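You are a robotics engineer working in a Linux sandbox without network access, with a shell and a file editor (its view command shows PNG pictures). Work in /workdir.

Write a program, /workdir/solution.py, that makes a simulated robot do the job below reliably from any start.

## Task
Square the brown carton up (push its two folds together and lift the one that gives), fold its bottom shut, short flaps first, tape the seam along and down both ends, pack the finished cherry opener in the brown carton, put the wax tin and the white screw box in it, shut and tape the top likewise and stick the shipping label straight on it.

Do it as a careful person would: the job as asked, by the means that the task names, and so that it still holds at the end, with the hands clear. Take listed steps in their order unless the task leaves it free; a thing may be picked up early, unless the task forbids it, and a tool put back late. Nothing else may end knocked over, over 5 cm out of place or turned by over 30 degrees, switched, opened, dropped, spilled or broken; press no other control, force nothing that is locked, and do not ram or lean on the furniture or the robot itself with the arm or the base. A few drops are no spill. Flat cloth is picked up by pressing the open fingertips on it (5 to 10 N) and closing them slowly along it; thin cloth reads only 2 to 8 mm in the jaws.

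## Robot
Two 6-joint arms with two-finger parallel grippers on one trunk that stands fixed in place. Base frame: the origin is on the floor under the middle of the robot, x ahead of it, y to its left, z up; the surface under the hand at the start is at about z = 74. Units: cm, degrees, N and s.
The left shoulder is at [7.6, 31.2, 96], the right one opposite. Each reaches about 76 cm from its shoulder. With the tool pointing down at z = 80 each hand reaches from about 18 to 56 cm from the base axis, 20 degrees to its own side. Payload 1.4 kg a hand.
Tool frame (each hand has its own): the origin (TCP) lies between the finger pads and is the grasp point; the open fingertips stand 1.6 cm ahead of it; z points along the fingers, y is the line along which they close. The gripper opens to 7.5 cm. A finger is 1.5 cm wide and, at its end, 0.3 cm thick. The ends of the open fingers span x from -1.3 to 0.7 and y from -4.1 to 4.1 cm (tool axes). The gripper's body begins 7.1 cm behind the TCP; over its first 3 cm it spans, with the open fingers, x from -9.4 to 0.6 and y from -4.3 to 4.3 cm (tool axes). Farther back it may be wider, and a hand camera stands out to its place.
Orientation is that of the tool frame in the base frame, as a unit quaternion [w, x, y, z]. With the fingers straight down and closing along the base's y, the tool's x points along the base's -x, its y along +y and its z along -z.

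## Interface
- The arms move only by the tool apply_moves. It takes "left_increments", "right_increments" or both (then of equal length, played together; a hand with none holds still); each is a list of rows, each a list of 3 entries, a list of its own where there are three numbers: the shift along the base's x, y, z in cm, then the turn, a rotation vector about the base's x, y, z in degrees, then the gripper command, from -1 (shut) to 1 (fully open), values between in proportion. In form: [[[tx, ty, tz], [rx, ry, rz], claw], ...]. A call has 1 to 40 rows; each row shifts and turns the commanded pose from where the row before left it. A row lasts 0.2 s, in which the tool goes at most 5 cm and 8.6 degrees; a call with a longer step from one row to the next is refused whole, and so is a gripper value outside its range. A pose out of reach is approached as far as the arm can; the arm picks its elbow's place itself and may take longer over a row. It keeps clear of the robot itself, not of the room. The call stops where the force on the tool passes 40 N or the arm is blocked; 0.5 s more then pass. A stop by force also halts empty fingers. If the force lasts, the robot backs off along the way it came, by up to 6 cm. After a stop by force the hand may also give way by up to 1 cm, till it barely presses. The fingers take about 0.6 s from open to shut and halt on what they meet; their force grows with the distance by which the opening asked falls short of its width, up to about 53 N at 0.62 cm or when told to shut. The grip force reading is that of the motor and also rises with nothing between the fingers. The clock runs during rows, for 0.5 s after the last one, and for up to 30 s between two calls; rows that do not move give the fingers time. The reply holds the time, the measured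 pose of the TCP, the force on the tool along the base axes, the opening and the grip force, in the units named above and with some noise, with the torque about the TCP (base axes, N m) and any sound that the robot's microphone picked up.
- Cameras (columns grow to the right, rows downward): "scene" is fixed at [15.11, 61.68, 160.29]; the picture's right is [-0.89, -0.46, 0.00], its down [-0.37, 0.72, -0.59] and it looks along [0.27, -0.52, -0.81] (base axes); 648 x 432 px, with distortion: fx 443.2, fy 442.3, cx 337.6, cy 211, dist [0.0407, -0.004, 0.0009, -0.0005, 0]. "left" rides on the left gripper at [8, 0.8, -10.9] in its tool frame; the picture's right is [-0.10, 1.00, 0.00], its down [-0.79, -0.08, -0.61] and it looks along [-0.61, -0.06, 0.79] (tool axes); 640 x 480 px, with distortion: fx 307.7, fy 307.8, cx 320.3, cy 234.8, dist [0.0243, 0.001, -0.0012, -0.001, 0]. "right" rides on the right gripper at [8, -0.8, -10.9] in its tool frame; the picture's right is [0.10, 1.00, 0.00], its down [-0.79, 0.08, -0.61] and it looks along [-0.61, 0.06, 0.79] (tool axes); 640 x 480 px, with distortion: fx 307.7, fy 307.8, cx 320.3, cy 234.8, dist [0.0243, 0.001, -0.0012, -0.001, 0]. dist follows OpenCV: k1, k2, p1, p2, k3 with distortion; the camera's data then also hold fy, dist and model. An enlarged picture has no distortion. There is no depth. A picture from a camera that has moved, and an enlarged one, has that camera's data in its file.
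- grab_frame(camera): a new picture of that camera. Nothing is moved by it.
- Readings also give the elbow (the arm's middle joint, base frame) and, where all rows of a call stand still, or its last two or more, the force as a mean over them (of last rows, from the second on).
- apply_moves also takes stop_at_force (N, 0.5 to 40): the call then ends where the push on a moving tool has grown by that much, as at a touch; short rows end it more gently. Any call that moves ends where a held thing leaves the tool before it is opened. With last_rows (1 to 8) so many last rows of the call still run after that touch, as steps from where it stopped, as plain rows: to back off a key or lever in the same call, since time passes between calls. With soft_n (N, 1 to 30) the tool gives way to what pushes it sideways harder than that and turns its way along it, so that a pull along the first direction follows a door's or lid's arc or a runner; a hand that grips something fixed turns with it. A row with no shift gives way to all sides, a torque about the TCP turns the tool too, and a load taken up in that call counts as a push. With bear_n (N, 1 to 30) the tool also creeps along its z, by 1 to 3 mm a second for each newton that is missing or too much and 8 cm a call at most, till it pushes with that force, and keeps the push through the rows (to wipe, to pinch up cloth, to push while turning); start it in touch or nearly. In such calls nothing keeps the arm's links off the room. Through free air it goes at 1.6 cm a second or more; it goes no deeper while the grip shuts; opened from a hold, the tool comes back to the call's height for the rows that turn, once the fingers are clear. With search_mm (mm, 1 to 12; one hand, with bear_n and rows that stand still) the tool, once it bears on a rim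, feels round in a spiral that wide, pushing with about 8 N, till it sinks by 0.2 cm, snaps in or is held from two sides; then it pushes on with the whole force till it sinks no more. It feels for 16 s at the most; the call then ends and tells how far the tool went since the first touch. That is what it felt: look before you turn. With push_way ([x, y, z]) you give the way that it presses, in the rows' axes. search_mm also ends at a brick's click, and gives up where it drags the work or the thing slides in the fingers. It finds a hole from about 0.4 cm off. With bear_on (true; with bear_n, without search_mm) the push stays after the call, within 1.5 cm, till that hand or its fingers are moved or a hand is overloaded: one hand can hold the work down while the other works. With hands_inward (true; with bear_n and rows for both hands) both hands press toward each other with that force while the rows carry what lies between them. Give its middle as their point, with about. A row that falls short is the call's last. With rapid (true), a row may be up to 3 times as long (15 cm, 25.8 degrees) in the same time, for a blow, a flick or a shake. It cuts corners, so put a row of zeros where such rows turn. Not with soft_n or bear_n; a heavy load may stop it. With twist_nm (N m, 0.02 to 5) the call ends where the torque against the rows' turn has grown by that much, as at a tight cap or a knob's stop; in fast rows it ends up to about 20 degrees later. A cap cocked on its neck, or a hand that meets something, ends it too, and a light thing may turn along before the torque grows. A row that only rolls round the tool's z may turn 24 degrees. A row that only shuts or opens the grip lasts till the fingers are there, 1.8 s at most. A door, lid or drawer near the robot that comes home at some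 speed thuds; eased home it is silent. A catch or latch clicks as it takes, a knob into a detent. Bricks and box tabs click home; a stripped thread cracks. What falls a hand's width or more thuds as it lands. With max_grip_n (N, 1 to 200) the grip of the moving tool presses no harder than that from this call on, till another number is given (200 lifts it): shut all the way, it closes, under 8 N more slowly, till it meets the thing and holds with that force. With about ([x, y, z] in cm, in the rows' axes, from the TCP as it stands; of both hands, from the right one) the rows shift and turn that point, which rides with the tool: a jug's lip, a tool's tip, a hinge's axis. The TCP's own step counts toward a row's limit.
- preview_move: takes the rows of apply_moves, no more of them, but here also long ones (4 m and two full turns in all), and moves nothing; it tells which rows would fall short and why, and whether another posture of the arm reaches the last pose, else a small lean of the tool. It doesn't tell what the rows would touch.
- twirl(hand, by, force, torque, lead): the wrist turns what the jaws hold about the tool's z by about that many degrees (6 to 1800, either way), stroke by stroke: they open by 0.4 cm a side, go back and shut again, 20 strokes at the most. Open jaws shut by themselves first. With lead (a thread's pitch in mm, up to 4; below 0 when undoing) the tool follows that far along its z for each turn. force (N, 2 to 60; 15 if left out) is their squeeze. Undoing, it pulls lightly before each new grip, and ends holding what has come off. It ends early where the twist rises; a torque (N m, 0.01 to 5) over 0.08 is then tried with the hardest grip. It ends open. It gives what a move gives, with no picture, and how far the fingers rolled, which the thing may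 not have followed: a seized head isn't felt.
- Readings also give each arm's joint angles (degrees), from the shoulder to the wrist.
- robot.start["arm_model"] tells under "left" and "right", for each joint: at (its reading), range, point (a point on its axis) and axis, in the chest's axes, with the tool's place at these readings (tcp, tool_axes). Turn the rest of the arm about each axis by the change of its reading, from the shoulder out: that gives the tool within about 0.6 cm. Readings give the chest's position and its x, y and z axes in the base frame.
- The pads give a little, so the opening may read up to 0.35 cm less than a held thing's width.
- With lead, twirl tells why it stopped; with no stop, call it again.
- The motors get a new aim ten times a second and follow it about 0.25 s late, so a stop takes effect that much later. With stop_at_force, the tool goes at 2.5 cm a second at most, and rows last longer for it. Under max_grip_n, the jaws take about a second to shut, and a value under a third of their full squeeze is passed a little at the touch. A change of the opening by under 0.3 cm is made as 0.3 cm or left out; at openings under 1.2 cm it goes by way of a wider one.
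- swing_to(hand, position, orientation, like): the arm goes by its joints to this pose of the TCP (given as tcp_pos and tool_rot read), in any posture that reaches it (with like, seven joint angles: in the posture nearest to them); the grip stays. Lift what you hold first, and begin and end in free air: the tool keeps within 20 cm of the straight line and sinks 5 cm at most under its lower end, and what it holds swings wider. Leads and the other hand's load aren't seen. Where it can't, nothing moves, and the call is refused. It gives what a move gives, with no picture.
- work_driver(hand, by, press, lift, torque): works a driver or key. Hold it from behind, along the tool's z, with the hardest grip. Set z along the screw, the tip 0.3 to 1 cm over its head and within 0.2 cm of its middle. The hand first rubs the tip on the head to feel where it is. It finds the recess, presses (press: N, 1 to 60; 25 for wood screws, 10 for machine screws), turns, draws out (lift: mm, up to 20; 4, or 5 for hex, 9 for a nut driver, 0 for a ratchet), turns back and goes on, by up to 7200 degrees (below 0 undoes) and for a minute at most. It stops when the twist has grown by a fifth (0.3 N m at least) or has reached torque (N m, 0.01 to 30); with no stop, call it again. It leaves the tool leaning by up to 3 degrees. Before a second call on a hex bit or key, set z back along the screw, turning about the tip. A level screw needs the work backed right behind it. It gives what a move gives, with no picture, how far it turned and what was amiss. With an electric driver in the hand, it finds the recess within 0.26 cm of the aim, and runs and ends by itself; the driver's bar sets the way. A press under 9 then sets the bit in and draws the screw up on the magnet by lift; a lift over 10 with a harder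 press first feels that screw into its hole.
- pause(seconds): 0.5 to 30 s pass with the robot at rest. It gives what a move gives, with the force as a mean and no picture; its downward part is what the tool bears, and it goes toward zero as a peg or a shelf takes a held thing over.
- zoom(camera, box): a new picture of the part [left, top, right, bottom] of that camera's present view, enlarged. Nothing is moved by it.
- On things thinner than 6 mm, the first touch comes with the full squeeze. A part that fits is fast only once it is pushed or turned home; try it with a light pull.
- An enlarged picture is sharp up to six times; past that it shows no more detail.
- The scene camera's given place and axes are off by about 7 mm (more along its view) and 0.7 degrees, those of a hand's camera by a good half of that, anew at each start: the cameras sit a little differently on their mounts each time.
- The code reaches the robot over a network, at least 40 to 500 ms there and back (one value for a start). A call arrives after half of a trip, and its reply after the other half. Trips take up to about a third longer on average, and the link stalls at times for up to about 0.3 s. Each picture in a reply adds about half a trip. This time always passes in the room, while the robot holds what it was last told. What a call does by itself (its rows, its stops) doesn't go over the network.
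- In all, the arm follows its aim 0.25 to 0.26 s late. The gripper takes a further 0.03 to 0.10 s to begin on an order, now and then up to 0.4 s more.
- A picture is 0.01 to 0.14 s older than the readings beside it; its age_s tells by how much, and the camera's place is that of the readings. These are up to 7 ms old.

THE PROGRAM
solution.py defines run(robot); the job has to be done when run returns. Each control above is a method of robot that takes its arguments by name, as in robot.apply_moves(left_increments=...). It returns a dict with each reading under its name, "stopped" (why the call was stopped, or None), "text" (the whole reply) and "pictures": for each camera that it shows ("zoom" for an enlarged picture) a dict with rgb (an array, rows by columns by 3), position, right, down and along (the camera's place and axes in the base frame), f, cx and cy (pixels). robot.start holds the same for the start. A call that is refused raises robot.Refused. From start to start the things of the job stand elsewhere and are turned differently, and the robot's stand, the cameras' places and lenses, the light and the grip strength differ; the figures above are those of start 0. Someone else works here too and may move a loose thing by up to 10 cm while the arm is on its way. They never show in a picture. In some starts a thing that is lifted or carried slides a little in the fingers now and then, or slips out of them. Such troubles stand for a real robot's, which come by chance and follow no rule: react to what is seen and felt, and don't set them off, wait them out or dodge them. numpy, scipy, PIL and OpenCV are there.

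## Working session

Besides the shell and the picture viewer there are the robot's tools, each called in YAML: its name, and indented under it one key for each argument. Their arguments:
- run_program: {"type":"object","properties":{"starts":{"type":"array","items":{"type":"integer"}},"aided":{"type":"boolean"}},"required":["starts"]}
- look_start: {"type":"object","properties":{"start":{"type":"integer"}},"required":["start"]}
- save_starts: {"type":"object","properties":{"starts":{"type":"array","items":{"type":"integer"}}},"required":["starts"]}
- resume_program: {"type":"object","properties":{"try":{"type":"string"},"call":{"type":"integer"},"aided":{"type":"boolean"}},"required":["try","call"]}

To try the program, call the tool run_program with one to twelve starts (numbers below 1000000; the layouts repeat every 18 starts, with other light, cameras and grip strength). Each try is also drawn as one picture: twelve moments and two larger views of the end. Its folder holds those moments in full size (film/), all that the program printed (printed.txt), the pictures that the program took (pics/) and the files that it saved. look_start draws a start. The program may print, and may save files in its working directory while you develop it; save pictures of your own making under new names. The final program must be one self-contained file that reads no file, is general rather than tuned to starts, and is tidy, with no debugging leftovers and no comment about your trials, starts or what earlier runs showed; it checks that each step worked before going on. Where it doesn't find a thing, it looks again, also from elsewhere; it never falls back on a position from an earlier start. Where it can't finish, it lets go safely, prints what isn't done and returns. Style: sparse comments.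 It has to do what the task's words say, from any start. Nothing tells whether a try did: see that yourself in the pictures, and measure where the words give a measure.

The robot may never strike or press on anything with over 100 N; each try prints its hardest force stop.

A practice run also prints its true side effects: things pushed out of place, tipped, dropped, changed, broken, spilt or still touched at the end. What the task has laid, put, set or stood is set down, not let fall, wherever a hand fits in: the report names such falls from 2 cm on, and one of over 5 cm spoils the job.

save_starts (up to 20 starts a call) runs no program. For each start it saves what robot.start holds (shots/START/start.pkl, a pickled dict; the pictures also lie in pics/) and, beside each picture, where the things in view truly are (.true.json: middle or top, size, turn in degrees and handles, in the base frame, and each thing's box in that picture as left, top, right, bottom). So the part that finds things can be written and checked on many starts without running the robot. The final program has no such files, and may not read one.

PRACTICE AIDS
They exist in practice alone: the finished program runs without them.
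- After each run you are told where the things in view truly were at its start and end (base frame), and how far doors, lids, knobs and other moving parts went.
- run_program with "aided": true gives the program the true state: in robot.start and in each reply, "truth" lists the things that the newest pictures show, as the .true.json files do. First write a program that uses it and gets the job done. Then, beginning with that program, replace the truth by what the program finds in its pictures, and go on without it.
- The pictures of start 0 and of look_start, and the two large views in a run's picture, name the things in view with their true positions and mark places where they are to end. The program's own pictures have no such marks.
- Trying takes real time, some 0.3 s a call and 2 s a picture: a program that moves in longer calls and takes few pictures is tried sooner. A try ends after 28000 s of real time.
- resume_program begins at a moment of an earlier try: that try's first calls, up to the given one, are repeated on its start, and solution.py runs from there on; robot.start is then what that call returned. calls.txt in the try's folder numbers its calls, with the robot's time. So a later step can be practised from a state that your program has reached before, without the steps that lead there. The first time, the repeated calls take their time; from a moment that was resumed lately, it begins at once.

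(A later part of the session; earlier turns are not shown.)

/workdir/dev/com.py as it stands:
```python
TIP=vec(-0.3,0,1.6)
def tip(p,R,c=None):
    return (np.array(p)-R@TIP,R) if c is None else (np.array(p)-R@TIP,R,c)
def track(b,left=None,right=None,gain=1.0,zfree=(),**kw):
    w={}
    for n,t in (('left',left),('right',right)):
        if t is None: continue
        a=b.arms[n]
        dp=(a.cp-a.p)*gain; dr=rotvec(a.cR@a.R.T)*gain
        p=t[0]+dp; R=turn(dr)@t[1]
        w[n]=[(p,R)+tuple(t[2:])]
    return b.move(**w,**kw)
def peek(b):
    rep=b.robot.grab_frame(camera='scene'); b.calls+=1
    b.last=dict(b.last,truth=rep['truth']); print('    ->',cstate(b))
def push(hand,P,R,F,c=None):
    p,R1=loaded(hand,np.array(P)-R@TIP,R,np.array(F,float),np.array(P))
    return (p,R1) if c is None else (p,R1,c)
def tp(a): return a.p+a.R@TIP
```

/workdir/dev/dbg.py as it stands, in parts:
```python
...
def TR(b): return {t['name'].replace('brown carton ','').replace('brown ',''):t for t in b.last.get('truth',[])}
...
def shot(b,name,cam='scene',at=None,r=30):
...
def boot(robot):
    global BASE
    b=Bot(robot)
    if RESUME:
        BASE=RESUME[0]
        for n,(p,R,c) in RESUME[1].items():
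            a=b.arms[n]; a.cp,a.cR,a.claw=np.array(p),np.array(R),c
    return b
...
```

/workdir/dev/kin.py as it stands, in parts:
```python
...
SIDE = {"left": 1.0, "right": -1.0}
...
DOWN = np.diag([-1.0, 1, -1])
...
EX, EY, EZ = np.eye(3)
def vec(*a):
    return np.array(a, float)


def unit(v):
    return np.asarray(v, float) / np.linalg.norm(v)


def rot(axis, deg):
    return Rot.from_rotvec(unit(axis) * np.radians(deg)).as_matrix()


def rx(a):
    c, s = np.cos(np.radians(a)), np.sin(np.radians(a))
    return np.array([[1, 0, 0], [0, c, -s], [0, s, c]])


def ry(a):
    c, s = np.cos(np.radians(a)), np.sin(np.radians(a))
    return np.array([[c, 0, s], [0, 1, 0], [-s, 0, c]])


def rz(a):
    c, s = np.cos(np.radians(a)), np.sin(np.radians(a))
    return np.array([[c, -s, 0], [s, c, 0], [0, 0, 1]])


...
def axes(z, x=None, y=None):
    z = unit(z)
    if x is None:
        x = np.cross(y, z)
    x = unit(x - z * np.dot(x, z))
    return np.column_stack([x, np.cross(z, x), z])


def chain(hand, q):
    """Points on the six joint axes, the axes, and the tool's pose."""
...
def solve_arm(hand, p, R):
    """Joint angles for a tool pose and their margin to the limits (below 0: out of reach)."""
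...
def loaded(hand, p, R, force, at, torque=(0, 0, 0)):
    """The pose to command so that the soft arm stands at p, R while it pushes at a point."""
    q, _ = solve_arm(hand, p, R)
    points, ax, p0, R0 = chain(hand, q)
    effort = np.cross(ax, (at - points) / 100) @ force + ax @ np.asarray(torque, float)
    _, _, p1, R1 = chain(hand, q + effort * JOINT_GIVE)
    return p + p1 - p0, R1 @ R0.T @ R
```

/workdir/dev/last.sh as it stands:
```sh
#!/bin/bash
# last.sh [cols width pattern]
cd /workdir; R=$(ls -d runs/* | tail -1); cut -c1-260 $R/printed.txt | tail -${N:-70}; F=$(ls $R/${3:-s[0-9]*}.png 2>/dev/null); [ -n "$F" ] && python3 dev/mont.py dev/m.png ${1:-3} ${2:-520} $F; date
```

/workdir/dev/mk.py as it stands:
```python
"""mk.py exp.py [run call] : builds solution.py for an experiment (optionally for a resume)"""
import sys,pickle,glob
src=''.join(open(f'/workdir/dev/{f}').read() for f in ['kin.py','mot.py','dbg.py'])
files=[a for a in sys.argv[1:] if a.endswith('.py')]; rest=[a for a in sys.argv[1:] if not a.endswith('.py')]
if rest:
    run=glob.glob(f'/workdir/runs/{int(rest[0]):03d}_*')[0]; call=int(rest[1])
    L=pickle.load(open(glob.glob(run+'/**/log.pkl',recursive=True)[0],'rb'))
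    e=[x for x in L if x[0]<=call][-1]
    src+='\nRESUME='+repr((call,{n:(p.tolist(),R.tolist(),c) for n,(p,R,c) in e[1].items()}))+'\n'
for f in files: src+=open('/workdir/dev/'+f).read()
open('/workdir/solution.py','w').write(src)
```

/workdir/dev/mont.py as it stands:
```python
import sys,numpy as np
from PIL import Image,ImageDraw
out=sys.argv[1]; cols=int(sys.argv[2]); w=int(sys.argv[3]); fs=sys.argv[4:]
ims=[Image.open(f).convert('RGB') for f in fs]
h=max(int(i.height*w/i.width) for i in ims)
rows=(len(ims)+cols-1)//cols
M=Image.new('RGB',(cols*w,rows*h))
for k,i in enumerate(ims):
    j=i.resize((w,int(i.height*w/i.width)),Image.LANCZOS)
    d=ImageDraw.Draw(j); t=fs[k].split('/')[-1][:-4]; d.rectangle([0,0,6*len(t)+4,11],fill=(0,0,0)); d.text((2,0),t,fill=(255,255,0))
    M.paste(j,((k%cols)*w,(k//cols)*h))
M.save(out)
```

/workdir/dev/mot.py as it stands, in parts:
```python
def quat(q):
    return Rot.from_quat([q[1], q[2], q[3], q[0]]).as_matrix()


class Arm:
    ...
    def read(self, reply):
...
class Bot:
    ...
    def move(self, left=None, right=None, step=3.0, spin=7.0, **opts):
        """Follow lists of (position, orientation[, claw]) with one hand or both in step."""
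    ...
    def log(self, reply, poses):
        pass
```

View /workdir/dev/m.png

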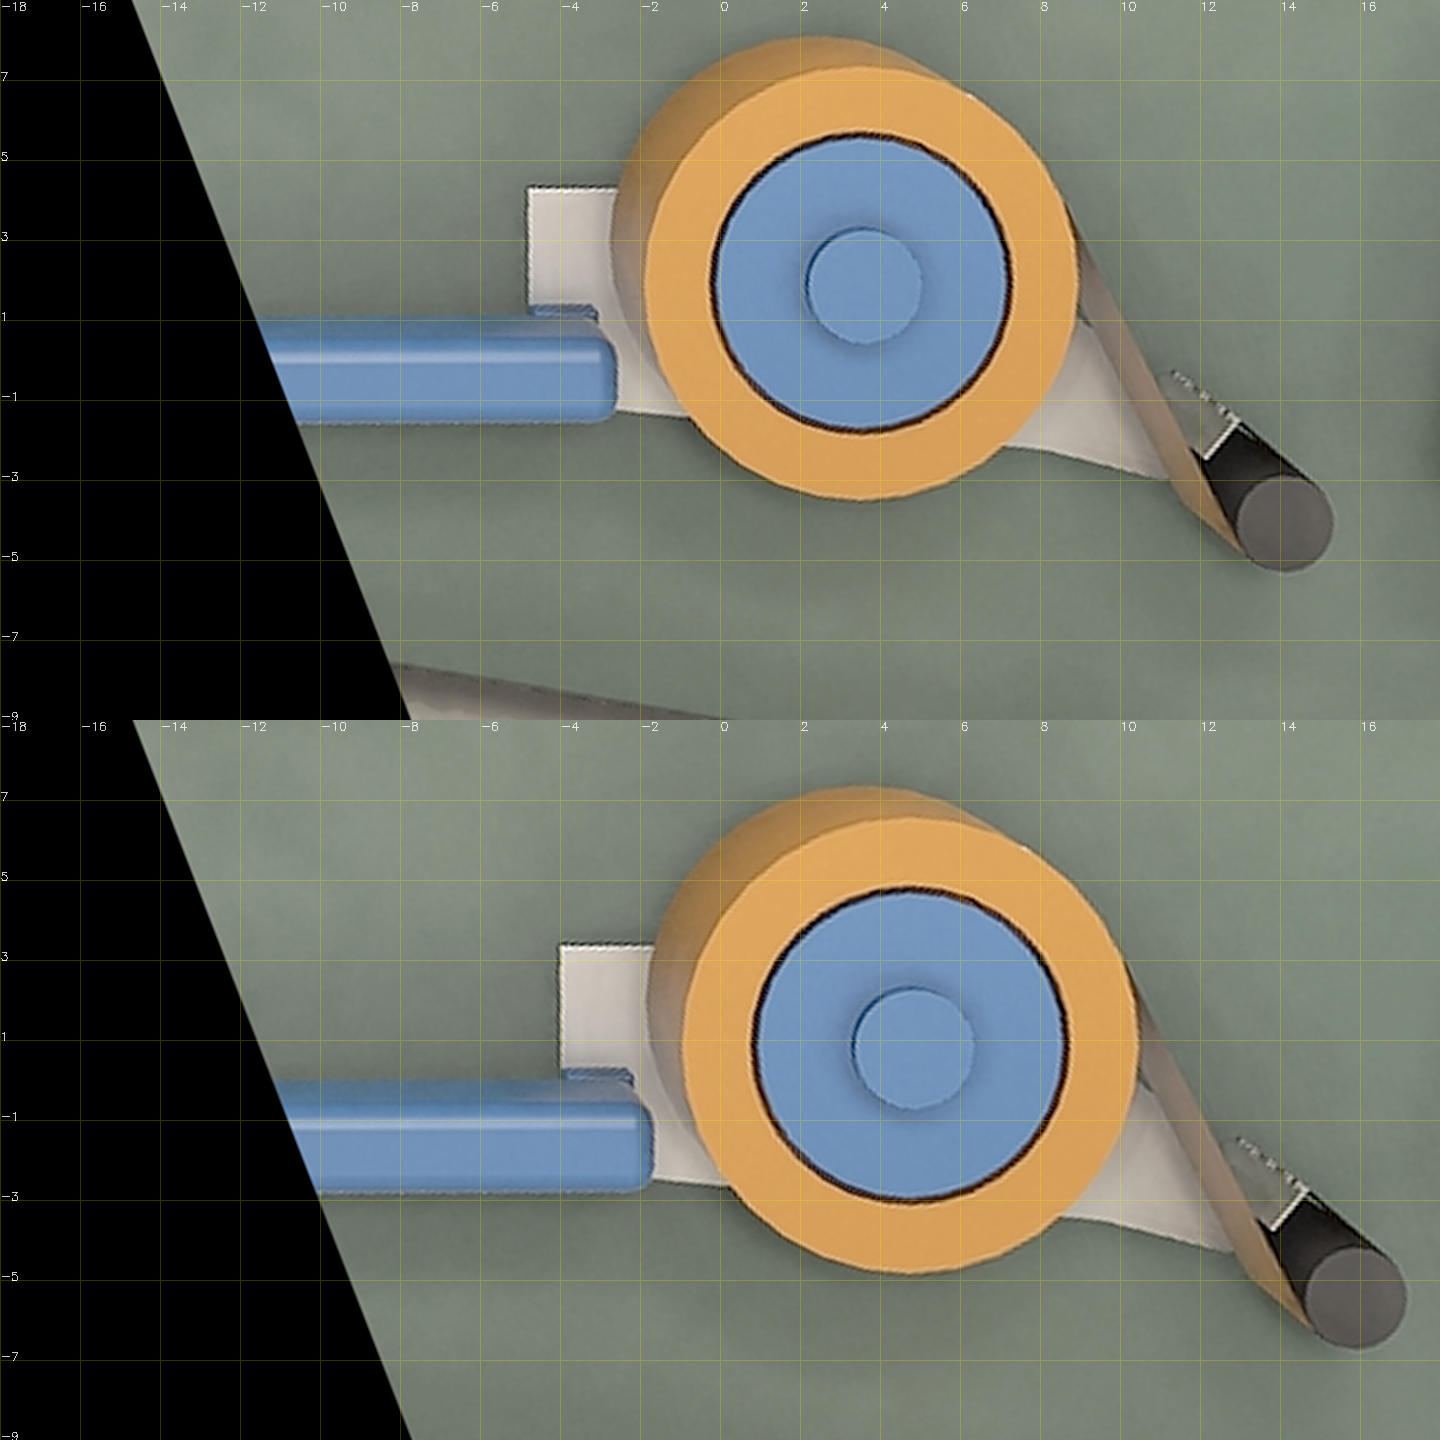

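```bash
cd /workdir
cat > dev/exp4.py <<'E'
def gun(b):
    T=TR(b); g=T.get('blue tape gun'); print('     ',{k:v for k,v in g.items() if k not in('box','name','size')} if g else None,[ (n,t) for n,t in T.items() if 'tape' in n and 'gun' not in n])
def run(robot):
    b=boot(robot)
    T=TR(b); g=T['blue tape gun']; gun(b)
    G=rz(g['yaw']); O=np.array(g['centre'])+G@vec(14.1,-5.1,0)
    h=O+G@vec(-22.5,3.45,0)
    R=G@DOWN
    b.move(right=[(h+vec(0,0,8),R,0.3),(h+vec(0,0,-0.6),R)])
    track(b,right=(h+vec(0,0,-0.6),R))
    b.move(right=[(b.R.cp,b.R.cR,-1)])
    G2=rz(45); h2=h+vec(2,-3,0)
    b.move(right=[(h+vec(0,0,3),R)],step=1); shot(b,'lift','scene',h+vec(10,0,0),25); gun(b)
    b.move(right=[(h2+vec(0,0,3),G2@DOWN),(h2+vec(0,0,-0.6),G2@DOWN)],step=1)
    b.move(right=[(b.R.cp,b.R.cR,0.3),(h2+vec(0,0,10),b.R.cR)])
    O=h2-G2@vec(-22.5,3.45,0); G=G2
    be=25
    Rg=axes(vec(np.sin(np.radians(be)),0,-np.cos(np.radians(be))),x=EX); pg=vec(-19,3.45,-0.6)
    print(solve_arm('right',O+G@pg,G@Rg))
    b.move(right=[(h2+vec(0,0,12),rz(-45)@DOWN),(h2+vec(0,0,12),rz(-120)@DOWN),(O+G@pg+vec(0,0,8),G@Rg)])
    shot(b,'put','scene',h+vec(10,0,0),25); gun(b)
    b.move(right=[(O+G@pg,G@Rg)],step=1.5)
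    track(b,right=(O+G@pg,G@Rg))
    b.move(right=[(b.R.cp,b.R.cR,-1)])
    shot(b,'grip','scene',h+vec(10,0,0),25); gun(b)
    shot(b,'grip','right'); gun(b)
    b.move(right=[(O+G@pg+vec(0,0,8),G@Rg)],step=1)
    shot(b,'lift','scene',h+vec(10,0,0),25); gun(b)
    GV=lambda t: rx(-t)@np.column_stack([-EZ,-EY,-EX])
    hold=lambda P,t:(P+GV(t)@pg,GV(t)@Rg)
    print(np.linalg.det(GV(0)),solve_arm('right',*hold(vec(45,-20,84),0)))
    b.move(right=[(vec(38,-35,100),G@Rg),(vec(40,-28,103),rz(90)@Rg),hold(vec(45,-20,84),0)])
    shot(b,'hang','scene',vec(45,-20,90),30); gun(b)
E
python3 dev/mk.py com.py exp4.py
```

```text
(no output)
```

run_program:
  starts: [17]
  aided: true

```text
start 17: the program ran to its end; ended at 29 s after 18 calls; force stops 0; side effects: none; picture: runs/015_start17/film.png
truly, at the start (base frame, cm): brown carton middle [39.5, 2.2, 74.2], turned -90.0 degrees; finished cherry opener middle [39.0, 29.0, 76.0], turned 180.0 degrees; brown carton inside top [34.0, 2.2, 82.6], turned -90.0 degrees; wax tin middle [58.8, 35.8, 75.1], turned -170.0 degrees; white screw box middle [69.3, 25.4, 75.0], turned 140.0 degrees; shipping label middle [64.5, -39.0, 81.5], turned -90.0 degrees; brown carton back bottom flap middle [29.2, -14.2, 75.1], turned to 0.0 degrees (shut 90.0, open 0.0); brown carton back wall middle [39.5, -14.2, 75.1], turned to 178.0 degrees (shut 90.0, open 0.0); brown carton front bottom flap middle [29.2, 2.2, 74.2], turned to 0.0 degrees (shut 90.0, open 0.0); brown carton left wall middle [39.5, 9.0, 74.9], turned to 2.0 degrees (shut 90.0, open 0.0); brown carton left bottom flap middle [29.6, 9.0, 74.9], turned to 0.0 degrees (shut 90.0, open 0.0); brown carton back top flap middle [49.8, -14.2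, 75.1], turned to 0.0 degrees (shut 90.0, open 0.0); brown carton left top flap middle [49.4, 9.0, 74.9], turned to 0.0 degrees (shut 90.0, open 0.0); brown carton front top flap middle [49.8, 2.2, 74.2], turned to 0.0 degrees (shut 90.0, open 0.0); blue tape gun middle [40.4, -42.6, 76.9], turned 10.0 degrees; wax rag middle [53.5, 59.3, 90.1], its own corners [[42.7, 69.8, 90.1], [42.8, 49.1, 90.1], [63.7, 49.1, 90.1], [63.6, 69.9, 90.1]], 100% lying open
truly, at the end (base frame, cm): brown carton middle [39.5, 2.2, 74.2], turned -90.0 degrees; finished cherry opener middle [39.0, 29.0, 76.0], turned 180.0 degrees; brown carton inside top [34.0, 2.2, 82.6], turned -90.0 degrees; wax tin middle [58.8, 35.8, 75.1], turned -170.0 degrees; white screw box middle [69.3, 25.4, 75.0], turned 140.0 degrees; shipping label middle [64.5, -39.0, 81.5], turned -90.0 degrees; brown carton left wall middle [39.5, 9.0, 74.9], turned to 2.0 degrees (shut 90.0, open 0.0); brown carton left bottom flap middle [29.6, 9.0, 74.9], turned to 0.0 degrees (shut 90.0, open 0.0); blue tape gun middle [38.1, -41.1, 76.9], turned 40.0 degrees; brown carton left top flap middle [49.4, 9.0, 74.9], turned to 0.0 degrees (shut 90.0, open 0.0); brown carton back wall middle [39.5, -14.2, 75.1], turned to 178.0 degrees (shut 90.0, open 0.0); brown carton front bottom flap middle [29.2, 2.2, 74.2], turned to 0.0 degrees (shut 90.0, open 0.0); brown carton back bottom flap middle [29.2, -14.2, 75.1], turned to 0.0 degrees (shut 90.0, open 0.0); brown carton front top flap middle [49.8, 2.2, 74.2], turned to 0.0 degrees (shut 90.0, open 0.0); brown carton back top flap middle [49.8, -14.2, 75.1], turned to 0.0 degrees (shut 90.0, open 0.0); label feeder middle [67.1, -39.0, 77.7], turned -90.0 degrees
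truly, parts that move: brown carton back bottom flap turns from 90 (shut) to 0 (open) degrees: 0 at the start, 0 to 0 on the way, 0 at the end; brown carton back wall turns from 90 (shut) to 0 (open) degrees: 178 at the start, 178 to 178 on the way, 178 at the end; brown carton front bottom flap turns from 90 (shut) to 0 (open) degrees: 0 at the start, 0 to 0 on the way, 0 at the end; brown carton left wall turns from 90 (shut) to 0 (open) degrees: 2 at the start, 2 to 2 on the way, 2 at the end; brown carton left bottom flap turns from 90 (shut) to 0 (open) degrees: 0 at the start, 0 to 0 on the way, 0 at the end; brown carton back top flap turns from 90 (shut) to 0 (open) degrees: 0 at the start, 0 to 0 on the way, 0 at the end; brown carton left top flap turns from 90 (shut) to 0 (open) degrees: 0 at the start, 0 to 0 on the way, 0 at the end; brown carton front top flap turns from 90 (shut) to 0 (open) degrees: 0 at the start, 0 to 0 on the way, 0 at the end
```

```bash
cd /workdir && dev/last.sh
```

```text
      {'centre': [40.4, -42.6, 76.9], 'yaw': 10.0, 'tilt': 0, 'foot_top_z': [74.0, 79.8], 'handles': [[31.5, -45.9, 76.9]]} []
#1 t4 R[32.5 -45.8 76.6] e[0.1 -0.1 0.3] r0.4 F[-1. 1. 2.] o4.9  
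#2 t4 R[32.4 -45.7 76.2] e[0. -0.1 0.2] r0.5 F[1. -1. -0.] o4.9  
#3 t6 R[32.3 -45.7 76.1] e[-0. -0.1 0.1] r0.4 F[-0. 1. 1.] o2.18  
#4 t7 R[31.2 -45.5 79.1] e[-1.2 0.2 -0.8] r3.2 F[-0. 0. -5.] o2.18  
    -> 5 lift C[39.5, 2.2, 74.2] y-90.0 t0 lw=2 lb=0 fb=0 bb=0 lt=0 ft=0 bt=0 
      {'centre': [39.4, -42.4, 79.3], 'yaw': 10.0, 'tilt': 3, 'foot_top_z': [75.5, 83.2], 'handles': [[30.4, -45.6, 79.8]]} []
#6 t10 R[32.5 -47.5 77.8] e[-1.9 1.1 1.4] r7.6 F[-1. 12. 8.] o2.18  
#7 t12 R[34.1 -45.4 85.2] e[-0.3 3.3 -1.7] r8.0 F[5. 8. -6.] o4.88  
(array([-46.1,  37.5, 118.9,  24.1,  25. ,  88.8]), np.float64(29.20590528160878))
#8 t17 R[36.8 -43. 88.3] e[0. 0. 0.] r0.0 F[-1. 1. -0.] o4.88 stopped in row 23 (right hand): the arm was blocked (forearm on something outside); the commanded pose is now the measured one {'the right forearm leant on something, up to 30 N': '', 'stops so far'
    -> 9 put C[39.5, 2.2, 74.2] y-90.0 t0 lw=2 lb=0 fb=0 bb=0 lt=0 ft=0 bt=0 
      {'centre': [38.1, -41.1, 76.9], 'yaw': 40.0, 'tilt': 0, 'foot_top_z': [74.0, 79.8], 'handles': [[32.1, -48.4, 76.9]]} []
#10 t19 R[41.7 -42.4 87.1] e[0. 0. 0.] r0.0 F[0. 1. 0.] o4.88 stopped in row 5 (right hand): the arm was blocked (forearm on something outside); the commanded pose is now the measured one {'the right forearm leant on something, up to 34 N': '', 'stops so far':
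#11 t21 R[44.9 -42. 86.6] e[0. 0. 0.] r0.0 F[0. 2. 1.] o4.88 stopped in row 5 (right hand): the arm was blocked (forearm on something outside); the commanded pose is now the measured one {'the right forearm leant on something, up to 30 N': '', 'stops so far': 
#12 t22 R[44.7 -42. 86.5] e[-0.2 0.1 -0. ] r0.4 F[1. 0. 0.] o0.0  {'stops so far': 3}
    -> 13 grip C[39.5, 2.2, 74.2] y-90.0 t0 lw=2 lb=0 fb=0 bb=0 lt=0 ft=0 bt=0 
      {'centre': [38.1, -41.1, 76.9], 'yaw': 40.0, 'tilt': 0, 'foot_top_z': [74.0, 79.8], 'handles': [[32.1, -48.4, 76.9]]} []
    -> 14 grip C[39.5, 2.2, 74.2] y-90.0 t0 lw=2 lb=0 fb=0 bb=0 lt=0 ft=0 bt=0 
      {'centre': [38.1, -41.1, 76.9], 'yaw': 40.0, 'tilt': 0, 'foot_top_z': [74.0, 79.8], 'handles': [[32.1, -48.4, 76.9]]} []
#15 t25 R[45.2 -40.7 87.7] e[0. 0. 0.] r0.0 F[1. 2. -0.] o0.0 stopped in row 10 (right hand): the arm was blocked (forearm on something outside); the commanded pose is now the measured one {'the right forearm leant on something, up to 38 N': '', 'hardest press
    -> 16 lift C[39.5, 2.2, 74.2] y-90.0 t0 lw=2 lb=0 fb=0 bb=0 lt=0 ft=0 bt=0 
      {'centre': [38.1, -41.1, 76.9], 'yaw': 40.0, 'tilt': 0, 'foot_top_z': [74.0, 79.8], 'handles': [[32.1, -48.4, 76.9]]} []
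1.0 (array([ 13.9, -13.8, 127.7,   1.8, -12.6,   6. ]), np.float64(47.32087625946821))
#17 t28 R[38.8 -28.7 102.4] e[-6.8 -5.3 -0.6] r124.2 F[-1. 1. 0.] o0.0  {'right hand out of reach, approached as far as the arm can': 'row 13 (row 13: joint 4 at its end (1 is at the shoulder); short by 0.6 cm and 3.0 degrees)', 'the right forearm leant on som
    -> 18 hang C[39.5, 2.2, 74.2] y-90.0 t0 lw=2 lb=0 fb=0 bb=0 lt=0 ft=0 bt=0 
      {'centre': [38.1, -41.1, 76.9], 'yaw': 40.0, 'tilt': 0, 'foot_top_z': [74.0, 79.8], 'handles': [[32.1, -48.4, 76.9]]} []
                                                                                                                                                                                                                                                                    
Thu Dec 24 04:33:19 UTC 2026
```

View /workdir/dev/m.png

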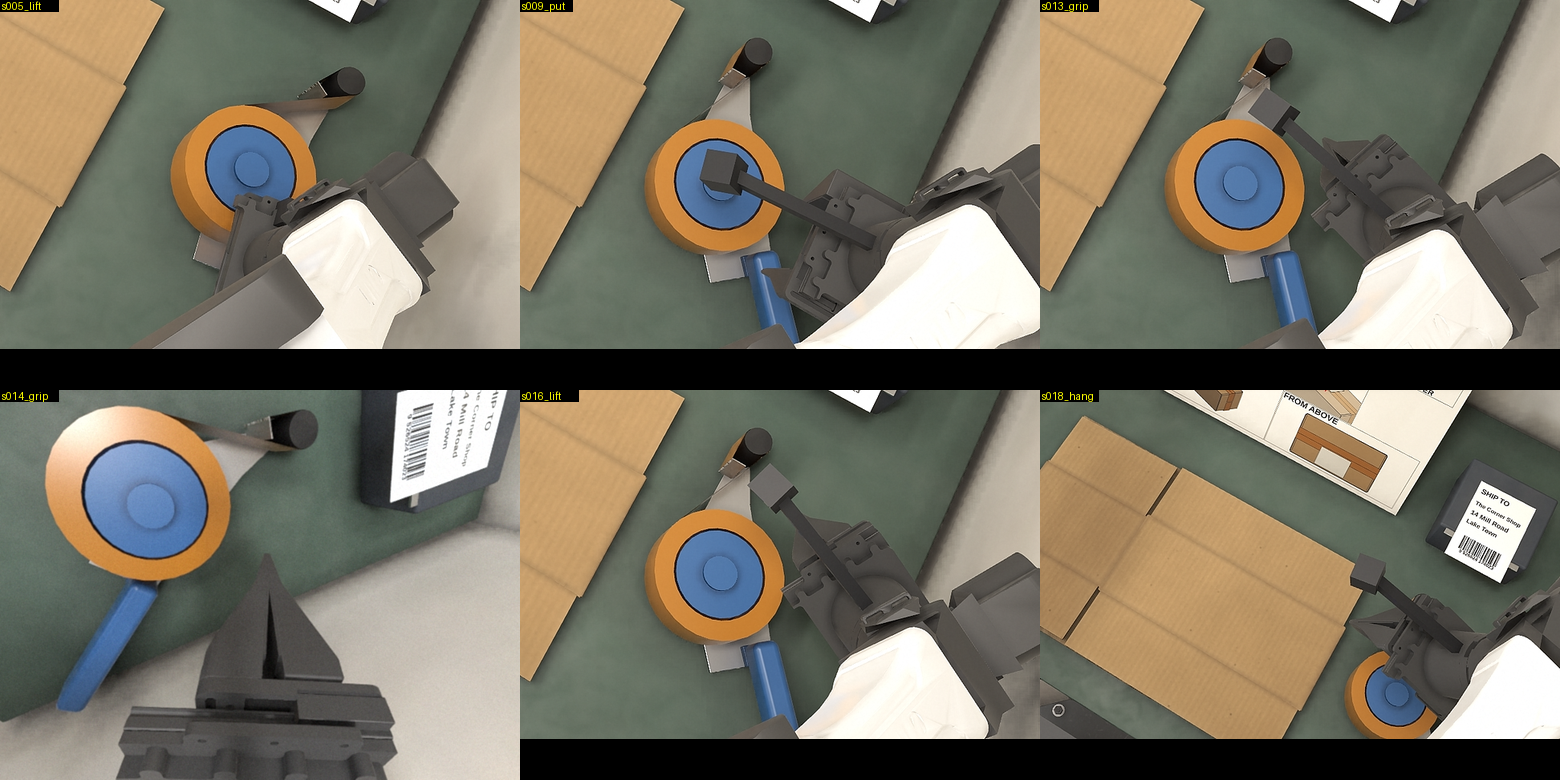

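```bash
cd /workdir && python3 - <<'E'
import sys,pickle; sys.path.insert(0,'dev')
from kin import *
exec(open('dev/mot.py').read())
from PIL import Image
np.set_printoptions(precision=1,suppress=True)
f='runs/014_start17/s002_gun.png'
c=pickle.load(open(f[:-4]+'.pkl','rb')); W=Image.open(f).width
for u,v in [(535,538),(770,0)]:
    u,v=u*W/800,v*W/800
    d=np.array(c['along'])+np.array(c['right'])*(u-c['cx'])/c['f']+np.array(c['down'])*(v-c['cy'])/c['f']
    print(c['position']+d*(74-c['position'][2])/d[2])
for n,cmd,r in pickle.load(open('runs/015_start17/log.pkl','rb')):
    if n in (3,6,7,8,10,11,15):
        q,_=solve_arm('right',np.array(r['right_tcp_pos']),quat(r['right_tool_rot'])); P=chain('right',q)[0]; print(n,q,P[3],P[4])
    if n in(6,8,): print(r['text'])
E
cat > dev/exp4.py <<'E'
def gun(b):
    T=TR(b); g=T.get('blue tape gun'); print('     ',{k:v for k,v in g.items() if k not in('box','name','size')} if g else None,[ (n,t) for n,t in T.items() if 'tape' in n and 'gun' not in n])
def run(robot):
    b=boot(robot)
    T=TR(b); g=T['blue tape gun']; gun(b)
    G=rz(g['yaw']); O=np.array(g['centre'])+G@vec(14.1,-5.1,0)
    h=O+G@vec(-22.5,3.45,0)
    R=G@DOWN
    b.move(right=[(h+vec(0,0,8),R,0.3),(h+vec(0,0,-0.6),R)])
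    track(b,right=(h+vec(0,0,-0.6),R))
    b.move(right=[(b.R.cp,b.R.cR,-1)])
    G2=rz(-60); h2=vec(34,-10,78.1)
    b.move(right=[(h+vec(0,0,6),R)],step=1)
    b.move(right=[(h2+vec(0,-10,6),R),(h2+vec(0,0,5),G2@DOWN)])
    b.move(right=[(h2+vec(0,0,-0.6),G2@DOWN)],step=1)
    b.move(right=[(b.R.cp,b.R.cR,0.3),(h2+vec(0,0,10),b.R.cR)])
    O=h2-G2@vec(-22.5,3.45,0); G=G2
    be=25
    Rg=axes(vec(np.sin(np.radians(be)),0,-np.cos(np.radians(be))),x=EX); pg=vec(-19,3.45,-0.6)
    print(solve_arm('right',O+G@pg,G@Rg))
    b.move(right=[(h2+vec(0,0,12),rz(30)@DOWN),(O+G@pg+vec(0,0,8),G@Rg)])
    shot(b,'put','scene',h2,25); gun(b)
    b.move(right=[(O+G@pg,G@Rg)],step=1.5)
    track(b,right=(O+G@pg,G@Rg))
    b.move(right=[(b.R.cp,b.R.cR,-1)])
    shot(b,'grip','scene',h2,25); gun(b)
    shot(b,'grip','right'); gun(b)
    b.move(right=[(O+G@pg+vec(0,0,8),G@Rg)],step=1)
    shot(b,'lift','scene',h2,25); gun(b)
    GV=lambda t: rx(-t)@np.column_stack([-EZ,-EY,-EX])
    hold=lambda P,t:(P+GV(t)@pg,GV(t)@Rg)
    b.move(right=[(vec(34,-10,92),rz(-80)@Rg),(vec(40,-12,105),ry(-40)@rz(-80)@Rg),hold(vec(42,-20,84),0)])
    shot(b,'hang','scene',vec(45,-20,90),30); gun(b)
    shot(b,'hang','right'); gun(b)
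E
python3 dev/mk.py com.py exp4.py
```

```text
[ 34.7 -53.3  74. ]
[ 74.4 -53.   74. ]
3 [-25.9  33.4 115.6  31.5  -0.1 -36. ] [ 36.8 -45.  100.1] [ 36.8 -45.   92.7]
6 [-24.9  32.5 113.3  38.   -2.9 -63.8] [ 37.7 -44.7 101.4] [ 37.2 -44.5  94. ]
t: 10.1
left_tcp_pos: [37.31, 24.21, 95.63]
left_tool_rot: [-0.01, 0.0, 1.0, 0.005]
left_force: [0.1, -0.5, 0.0]
left_torque: [-0.02, -0.02, 0.0]
left_opening: 7.51
left_grip_force: 0.1
left_joint angles: [9.4, 21.1, 0.0, 85.1, 75.1, 90.3, 9.4]
left_elbow: [17.41, 28.09, 120.6]
right_tcp_pos: [32.5, -47.55, 77.75]
right_tool_rot: [-0.041, -0.334, 0.942, 0.005]
right_force: [-1.3, 11.6, 8.5]
right_torque: [-2.16, -0.06, -0.7]
right_opening: 2.18
right_grip_force: 52.2
right_joint angles: [-24.9, 32.4, 0.0, 113.4, 37.8, 92.8, -63.9]
right_elbow: [20.7, -36.8, 118.31]
right joints allow a turn about the tool's z of: [200.0, -40.0]
chest position: [-0.0, 0.03, 95.99]
chest axes: [[1.0, 0.0, 0.0001], [0.0, 1.0, -0.0005], [-0.0001, 0.0005, 1.0]]
7 [-24.9  23.5 105.7  54.7   6.4 -67.3] [ 38.  -44.9 109.4] [ 37.6 -44.6 102. ]
8 [-29.4  23.3  98.9  59.8   0.2  59. ] [ 37.7 -47.9 112.2] [ 37.5 -47.7 104.9]
t: 17.1
left_tcp_pos: [37.31, 24.24, 95.63]
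left_tool_rot: [-0.01, -0.001, 1.0, 0.005]
left_force: [0.7, -0.3, -0.3]
left_torque: [-0.01, 0.01, -0.01]
left_opening: 7.51
left_grip_force: 0.0
left_joint angles: [9.3, 21.1, 0.0, 85.1, 75.1, 90.4, 9.4]
left_elbow: [17.41, 28.09, 120.6]
right_tcp_pos: [36.83, -42.99, 88.33]
right_tool_rot: [-0.018, 0.697, 0.717, -0.003]
right_force: [-1.2, 1.2, -0.3]
right_torque: [0.0, 0.01, 0.04]
right_opening: 4.88
right_grip_force: 0.0
right_joint angles: [-29.4, 23.4, 0.0, 98.8, 60.0, 89.7, 59.0]
right_elbow: [16.9, -36.1, 120.22]
right joints allow a turn about the tool's z of: [50.0, -190.0]
the right forearm leant on something, up to 30 N
chest position: [0.01, -0.02, 95.99]
chest axes: [[1.0, -0.0002, 0.0], [0.0002, 1.0, 0.0], [0.0, 0.0, 1.0]]
stops so far: 1
stopped in row 23 (right hand): the arm was blocked (forearm on something outside); the commanded pose is now the measured one
10 [-29.5  22.5 105.1  43.7   9.6  69.4] [ 36.6 -47.3 110.2] [ 37.6 -47.9 102.9]
11 [-29.8  22.7 110.5  29.9  16.6  77.8] [ 35.6 -47.  108. ] [ 37.5 -48.  100.9]
15 [-30.2  21.8 112.   30.   22.9  86.7] [ 35.1 -47.  107.9] [ 36.9 -48.  100.8]
```

run_program:
  starts: [17]
  aided: true

```text
start 17: the program ran to its end; ended at 36 s after 19 calls; force stops 0; side effects: tape gun is still touched; picture: runs/016_start17/film.png
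truly, at the start (base frame, cm): brown carton middle [39.5, 2.2, 74.2], turned -90.0 degrees; finished cherry opener middle [39.0, 29.0, 76.0], turned 180.0 degrees; brown carton inside top [34.0, 2.2, 82.6], turned -90.0 degrees; wax tin middle [58.8, 35.8, 75.1], turned -170.0 degrees; white screw box middle [69.3, 25.4, 75.0], turned 140.0 degrees; shipping label middle [64.5, -39.0, 81.5], turned -90.0 degrees; brown carton back bottom flap middle [29.2, -14.2, 75.1], turned to 0.0 degrees (shut 90.0, open 0.0); brown carton back wall middle [39.5, -14.2, 75.1], turned to 178.0 degrees (shut 90.0, open 0.0); brown carton front bottom flap middle [29.2, 2.2, 74.2], turned to 0.0 degrees (shut 90.0, open 0.0); brown carton left wall middle [39.5, 9.0, 74.9], turned to 2.0 degrees (shut 90.0, open 0.0); brown carton left bottom flap middle [29.6, 9.0, 74.9], turned to 0.0 degrees (shut 90.0, open 0.0); brown carton back top flap middle [49.8, -14.2, 75.1], turned to 0.0 degrees (shut 90.0, open 0.0); brown carton left top flap middle [49.4, 9.0, 74.9], turned to 0.0 degrees (shut 90.0, open 0.0); brown carton front top flap middle [49.8, 2.2, 74.2], turned to 0.0 degrees (shut 90.0, open 0.0); blue tape gun middle [40.4, -42.6, 76.9], turned 10.0 degrees; wax rag middle [53.5, 59.3, 90.1], its own corners [[42.7, 69.8, 90.1], [42.8, 49.1, 90.1], [63.7, 49.1, 90.1], [63.6, 69.9, 90.1]], 100% lying open
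truly, at the end (base frame, cm): brown carton middle [39.4, 2.2, 74.2], turned -90.0 degrees; finished cherry opener middle [39.0, 29.0, 76.0], turned 180.0 degrees; brown carton inside top [34.0, 2.2, 82.6], turned -90.0 degrees; wax tin middle [58.8, 35.8, 75.1], turned -170.0 degrees; white screw box middle [69.3, 25.4, 75.0], turned 140.0 degrees; shipping label middle [64.5, -39.0, 81.5], turned -90.0 degrees; blue tape gun middle [39.8, -25.2, 94.7], turned -180.0 degrees; brown carton left wall middle [39.4, 9.0, 74.9], turned to 2.0 degrees (shut 90.0, open 0.0); brown carton left bottom flap middle [29.5, 9.0, 74.9], turned to 0.0 degrees (shut 90.0, open 0.0); brown carton back wall middle [39.5, -14.3, 75.1], turned to 178.0 degrees (shut 90.0, open 0.0); brown carton left top flap middle [49.3, 9.0, 74.9], turned to 0.0 degrees (shut 90.0, open 0.0); brown carton back top flap middle [49.8, -14.2, 75.1], turned to 0.4 degrees (shut 90.0, open 0.0); brown carton back bottom flap middle [29.2, -14.3, 75.1], turned to 0.0 degrees (shut 90.0, open 0.0); brown carton front bottom flap middle [29.2, 2.2, 74.2], turned to -0.0 degrees (shut 90.0, open 0.0); brown carton front top flap middle [49.7, 2.3, 74.2], turned to 0.0 degrees (shut 90.0, open 0.0); label feeder middle [67.1, -39.0, 77.7], turned -90.0 degrees
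truly, parts that move: brown carton back bottom flap turns from 90 (shut) to 0 (open) degrees: 0 at the start, 0 to 0 on the way, 0 at the end; brown carton back wall turns from 90 (shut) to 0 (open) degrees: 178 at the start, 178 to 178 on the way, 178 at the end; brown carton front bottom flap turns from 90 (shut) to 0 (open) degrees: 0 at the start, 0 to 0 on the way, -0 at the end; brown carton left wall turns from 90 (shut) to 0 (open) degrees: 2 at the start, 2 to 2 on the way, 2 at the end; brown carton left bottom flap turns from 90 (shut) to 0 (open) degrees: 0 at the start, 0 to 0 on the way, 0 at the end; brown carton back top flap turns from 90 (shut) to 0 (open) degrees: 0 at the start, 0 to 0.4 on the way, 0.4 at the end; brown carton left top flap turns from 90 (shut) to 0 (open) degrees: 0 at the start, 0 to 0 on the way, 0 at the end; brown carton front top flap turns from 90 (shut) to 0 (open) degrees: 0 at the start, 0 to 0 on the way, 0 at the end
```

```bash
cd /workdir && dev/last.sh | grep -v -- '->'
```

```text
      {'centre': [40.4, -42.6, 76.9], 'yaw': 10.0, 'tilt': 0, 'foot_top_z': [74.0, 79.8], 'handles': [[31.5, -45.9, 76.9]]} []
#1 t4 R[32.5 -45.8 76.6] e[0.1 -0.1 0.3] r0.4 F[-1. 1. 2.] o4.9  
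#2 t4 R[32.4 -45.7 76.2] e[0. -0.1 0.2] r0.5 F[1. -1. -0.] o4.9  
#3 t6 R[32.3 -45.7 76.1] e[-0. -0.1 0.1] r0.4 F[-0. 1. 1.] o2.18  
#4 t8 R[31.6 -45.5 82.3] e[-0.8 0.2 -0.6] r2.3 F[-0. -0. -2.] o3.04  
#5 t12 R[33.4 -10.3 82.5] e[-0.6 -0.3 -0.6] r2.1 F[5. 1. -4.] o2.18  
#6 t14 R[34.1 -10.6 78.7] e[0.1 -0.6 1.2] r2.1 F[-2. -2. 9.] o2.18  
#7 t16 R[34.1 -10.2 87.8] e[0.1 -0.2 -0.3] r0.4 F[-1. -0. -1.] o4.88  
(array([ 47.6,  40.8, 108.4,  38.9, -23.8, -70.8]), np.float64(47.244726610252016))
#8 t22 R[35.7 -13.2 85.3] e[-0.1 -0.1 -0.2] r0.7 F[3. 3. -1.] o4.88  
      {'centre': [39.8, -17.4, 78.1], 'yaw': -61.0, 'tilt': 2, 'foot_top_z': [74.6, 81.5], 'handles': [[33.8, -10.1, 78.3]]} []
#10 t24 R[35.7 -13.2 77.7] e[-0. -0.1 0.2] r0.5 F[-0. 1. 2.] o4.88  
#11 t25 R[35.6 -13.1 77.7] e[-0.2 -0.1 0.4] r0.4 F[-2. -3. 3.] o4.88  
#12 t26 R[35.8 -13. 77.7] e[-0. -0.1 0.4] r0.5 F[-0. 0. 2.] o2.18  
      {'centre': [39.9, -17.4, 78.1], 'yaw': -61.0, 'tilt': 2, 'foot_top_z': [74.6, 81.5], 'handles': [[33.9, -10.1, 78.3]]} []
      {'centre': [39.9, -17.4, 78.1], 'yaw': -61.0, 'tilt': 2, 'foot_top_z': [74.6, 81.5], 'handles': [[33.9, -10.1, 78.3]]} []
#15 t29 R[35.1 -12.6 83.8] e[-0.7 0.4 -1.7] r3.2 F[1. 1. -4.] o2.18  
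      {'centre': [39.2, -17.0, 83.7], 'yaw': -61.0, 'tilt': 5, 'foot_top_z': [79.5, 88.0], 'handles': [[33.3, -9.6, 84.5]]} []
#17 t35 R[41.3 -23.7 100.3] e[-1.3 -0.2 -2.7] r6.3 F[0. 1. -3.] o2.18  
      {'centre': [39.8, -25.2, 94.7], 'yaw': -180.0, 'tilt': 86, 'foot_top_z': [79.2, 110.2], 'handles': [[40.4, -23.5, 104.0]]} []
      {'centre': [39.8, -25.2, 94.7], 'yaw': -180.0, 'tilt': 86, 'foot_top_z': [79.2, 110.2], 'handles': [[40.4, -23.5, 104.0]]} []
                                                                                                                                                                                                                                                                    
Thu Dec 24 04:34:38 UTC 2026
```

View /workdir/dev/m.png

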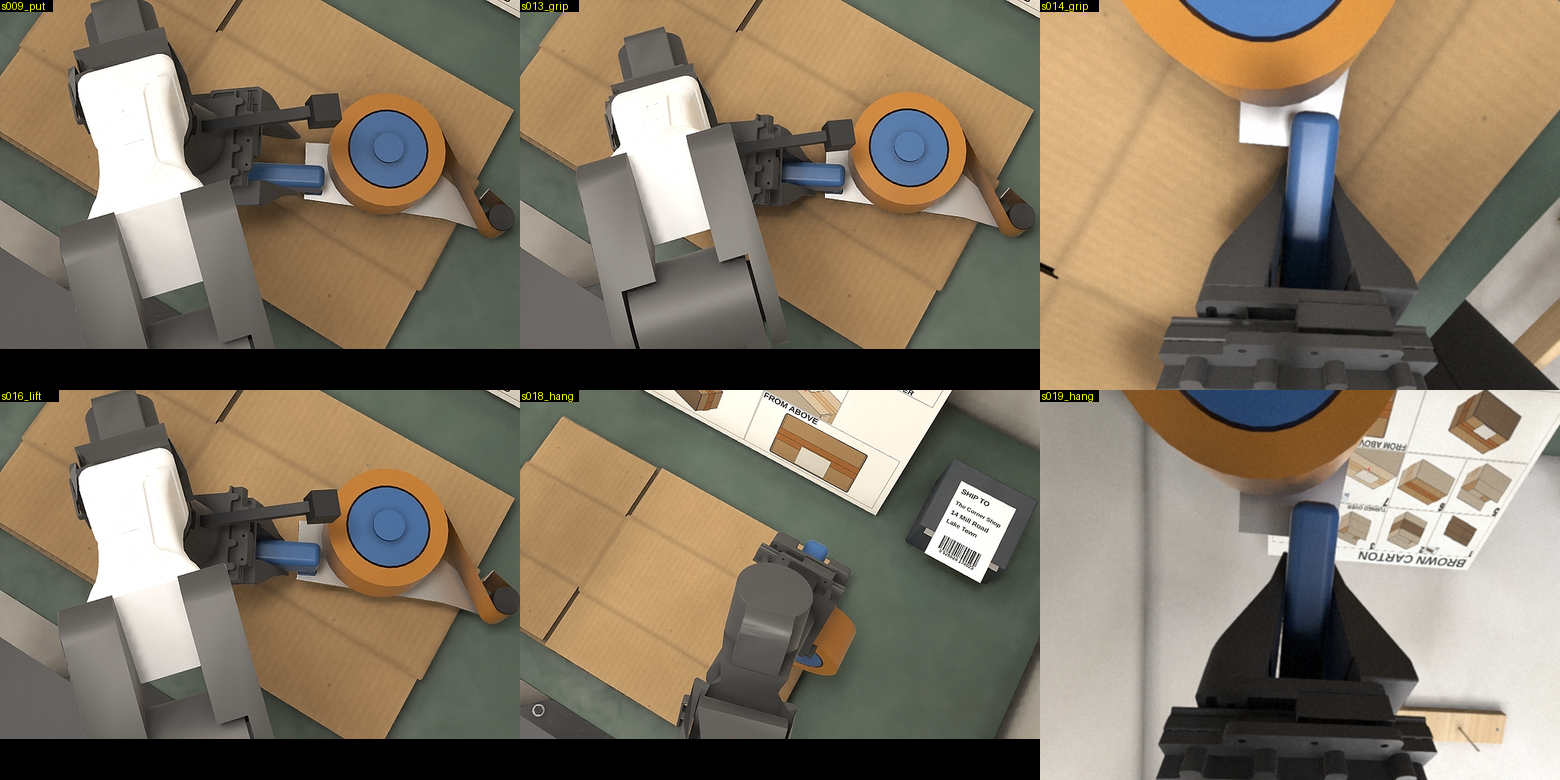

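```bash
cd /workdir
cat >> dev/com.py <<'E'
def gun(b):
    T=TR(b); g=T.get('blue tape gun'); print('     ',[v for k,v in g.items() if k not in('box','name','size')] if g else None,[ (n,t) for n,t in T.items() if 'tape' in n and 'gun' not in n])
def view_pose(hand,eye,target,off=15,rolls=range(-180,180,10)):
    best=None; d=unit(np.array(target,float)-eye)
    for r in rolls:
        R=rot(d,r)@axes(d,x=vec(-0.01,0,-1))@ry(off)
        p=np.array(eye)-R@vec(8,0.8*SIDE[hand],-10.9); m=solve_arm(hand,p,R)[1]-abs(r)*0.05
        if (p+R@TIP)[2]>77 and (best is None or m>best[0]): best=(m,p,R)
    print('view margin',best[0])
    return best[1:]
def loaded2(hand,p,R,loads,torque=(0,0,0)):
    F=sum(np.array(f,float) for f,_ in loads); M=sum(np.cross((np.array(a)-p)/100,f) for f,a in loads)+np.array(torque)
    return loaded(hand,p,R,F,p,M)
BE=25
RG=axes(vec(np.sin(np.radians(BE)),0,-np.cos(np.radians(BE))),x=EX); PG=vec(-19,3.45,-0.6)
GV=lambda t: rx(-t)@np.column_stack([-EZ,-EY,-EX])
def hold(P,t,F=(0,0,0),Y=np.eye(3)):
    P=np.array(P,float); G=Y@GV(t)
    return loaded2('right',P+G@PG,G@RG,[(vec(0,0,4.0),P+G@vec(-12,4.5,-0.3)),(F,P)])
def roller(b):
    G=b.R.R@RG.T; P=b.R.p-G@PG
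    print('      roller',P,'tilt',round(np.degrees(np.arctan2(-G[1,0],-G[2,0])),1),'axis',G[:,2].round(2).tolist(),'M',b.R.torque.round(2).tolist()); return P
E
cat > dev/exp5.py <<'E'
def run(robot):
    b=boot(robot)
    b.move(left=[(vec(40,15,95),DOWN),view_pose('left',vec(27,4,86),vec(44,-18,78))],right=[hold((44,-25,80),20)]); roller(b)
    def see(n): shot(b,n,'left',vec(44,-18,79),14); gun(b)
    see('a')
    b.move(right=[hold((44,-25,76.5),20,(0,0,-6))],step=0.7); roller(b)
    see('press')
    for y in (-23,-21,-19,-17,-15,-13):
        b.move(right=[hold((44,y,76.5),20,(0,0,-6))],step=0.7); roller(b)
    see('roll')
    b.move(right=[hold((44,-11,79),20)],step=0.7); roller(b)
    see('up')
    b.move(right=[hold((44,-7,80),20)],step=0.7); roller(b)
    see('up')
    shot(b,'top','scene',vec(44,-18,76),16)
E
python3 dev/mk.py com.py exp5.py 16 19
```

```text
(no output)
```

resume_program:
  try: "runs/016_start17"
  call: 19
  aided: true

```text
start 17: the program ran to its end; ended at 55 s after 22 calls; force stops 0; side effects: tape gun is still touched; picture: runs/017_start17/film.png
truly, at the start (base frame, cm): brown carton middle [39.5, 2.2, 74.2], turned -90.0 degrees; finished cherry opener middle [39.0, 29.0, 76.0], turned 180.0 degrees; brown carton inside top [34.0, 2.2, 82.6], turned -90.0 degrees; wax tin middle [58.8, 35.8, 75.1], turned -170.0 degrees; white screw box middle [69.3, 25.4, 75.0], turned 140.0 degrees; shipping label middle [64.5, -39.0, 81.5], turned -90.0 degrees; brown carton back bottom flap middle [29.2, -14.2, 75.1], turned to 0.0 degrees (shut 90.0, open 0.0); brown carton back wall middle [39.5, -14.2, 75.1], turned to 178.0 degrees (shut 90.0, open 0.0); brown carton front bottom flap middle [29.2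, 2.2, 74.2], turned to 0.0 degrees (shut 90.0, open 0.0); brown carton left wall middle [39.5, 9.0, 74.9], turned to 2.0 degrees (shut 90.0, open 0.0); brown carton left bottom flap middle [29.6, 9.0, 74.9], turned to 0.0 degrees (shut 90.0, open 0.0); brown carton back top flap middle [49.8, -14.2, 75.1], turned to 0.0 degrees (shut 90.0, open 0.0); brown carton left top flap middle [49.4, 9.0, 74.9], turned to 0.0 degrees (shut 90.0, open 0.0); brown carton front top flap middle [49.8, 2.2, 74.2], turned to 0.0 degrees (shut 90.0, open 0.0); blue tape gun middle [40.4, -42.6, 76.9], turned 10.0 degrees; wax rag middle [53.5, 59.3, 90.1], its own corners [[42.7, 69.8, 90.1], [42.8, 49.1, 90.1], [63.7, 49.1, 90.1], [63.6, 69.9, 90.1]], 100% lying open
truly, at the end (base frame, cm): finished cherry opener middle [39.0, 29.0, 76.0], turned 180.0 degrees; brown carton inside top [34.0, 1.9, 83.1], turned -90.0 degrees; wax tin middle [58.8, 35.8, 75.1], turned -170.0 degrees; white screw box middle [69.3, 25.4, 75.0], turned 140.0 degrees; shipping label middle [64.5, -39.0, 81.5], turned -90.0 degrees; blue tape gun middle [43.7, -16.0, 91.4], turned -84.0 degrees; brown carton back bottom flap middle [29.2, -14.3, 75.1], turned to 0.0 degrees (shut 90.0, open 0.0); brown carton back wall middle [39.5, -14.3, 75.1], turned to 178.0 degrees (shut 90.0, open 0.0); brown carton front bottom flap middle [29.2, 2.2, 74.7], turned to -0.0 degrees (shut 90.0, open 0.0); brown carton left bottom flap middle [29.5, 8.9, 75.6], turned to 0.0 degrees (shut 90.0, open 0.0); brown carton back top flap middle [49.8, -14.3, 75.1], turned to 0.3 degrees (shut 90.0, open 0.0); brown carton left wall middle [39.4, 9.0, 75.6], turned to 2.0 degrees (shut 90.0, open 0.0); brown carton front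 top flap middle [49.7, 2.3, 74.7], turned to -0.0 degrees (shut 90.0, open 0.0); brown carton left top flap middle [49.3, 9.0, 75.6], turned to 0.0 degrees (shut 90.0, open 0.0); leaflet middle [72.9, -7.0, 87.3], turned -90.0 degrees; label feeder middle [67.1, -39.0, 77.7], turned -90.0 degrees
truly, parts that move: brown carton back bottom flap turns from 90 (shut) to 0 (open) degrees: 0 at the start, 0 to 0 on the way, 0 at the end; brown carton back wall turns from 90 (shut) to 0 (open) degrees: 178 at the start, 178 to 178 on the way, 178 at the end; brown carton front bottom flap turns from 90 (shut) to 0 (open) degrees: 0 at the start, 0 to 0 on the way, -0 at the end; brown carton left wall turns from 90 (shut) to 0 (open) degrees: 2 at the start, 2 to 2 on the way, 2 at the end; brown carton left bottom flap turns from 90 (shut) to 0 (open) degrees: 0 at the start, 0 to 0 on the way, 0 at the end; brown carton back top flap turns from 90 (shut) to 0 (open) degrees: 0 at the start, 0 to 0.4 on the way, 0.3 at the end; brown carton left top flap turns from 90 (shut) to 0 (open) degrees: 0 at the start, 0 to 0 on the way, 0 at the end; brown carton front top flap turns from 90 (shut) to 0 (open) degrees: 0 at the start, 0 to 0 on the way, -0 at the end
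```

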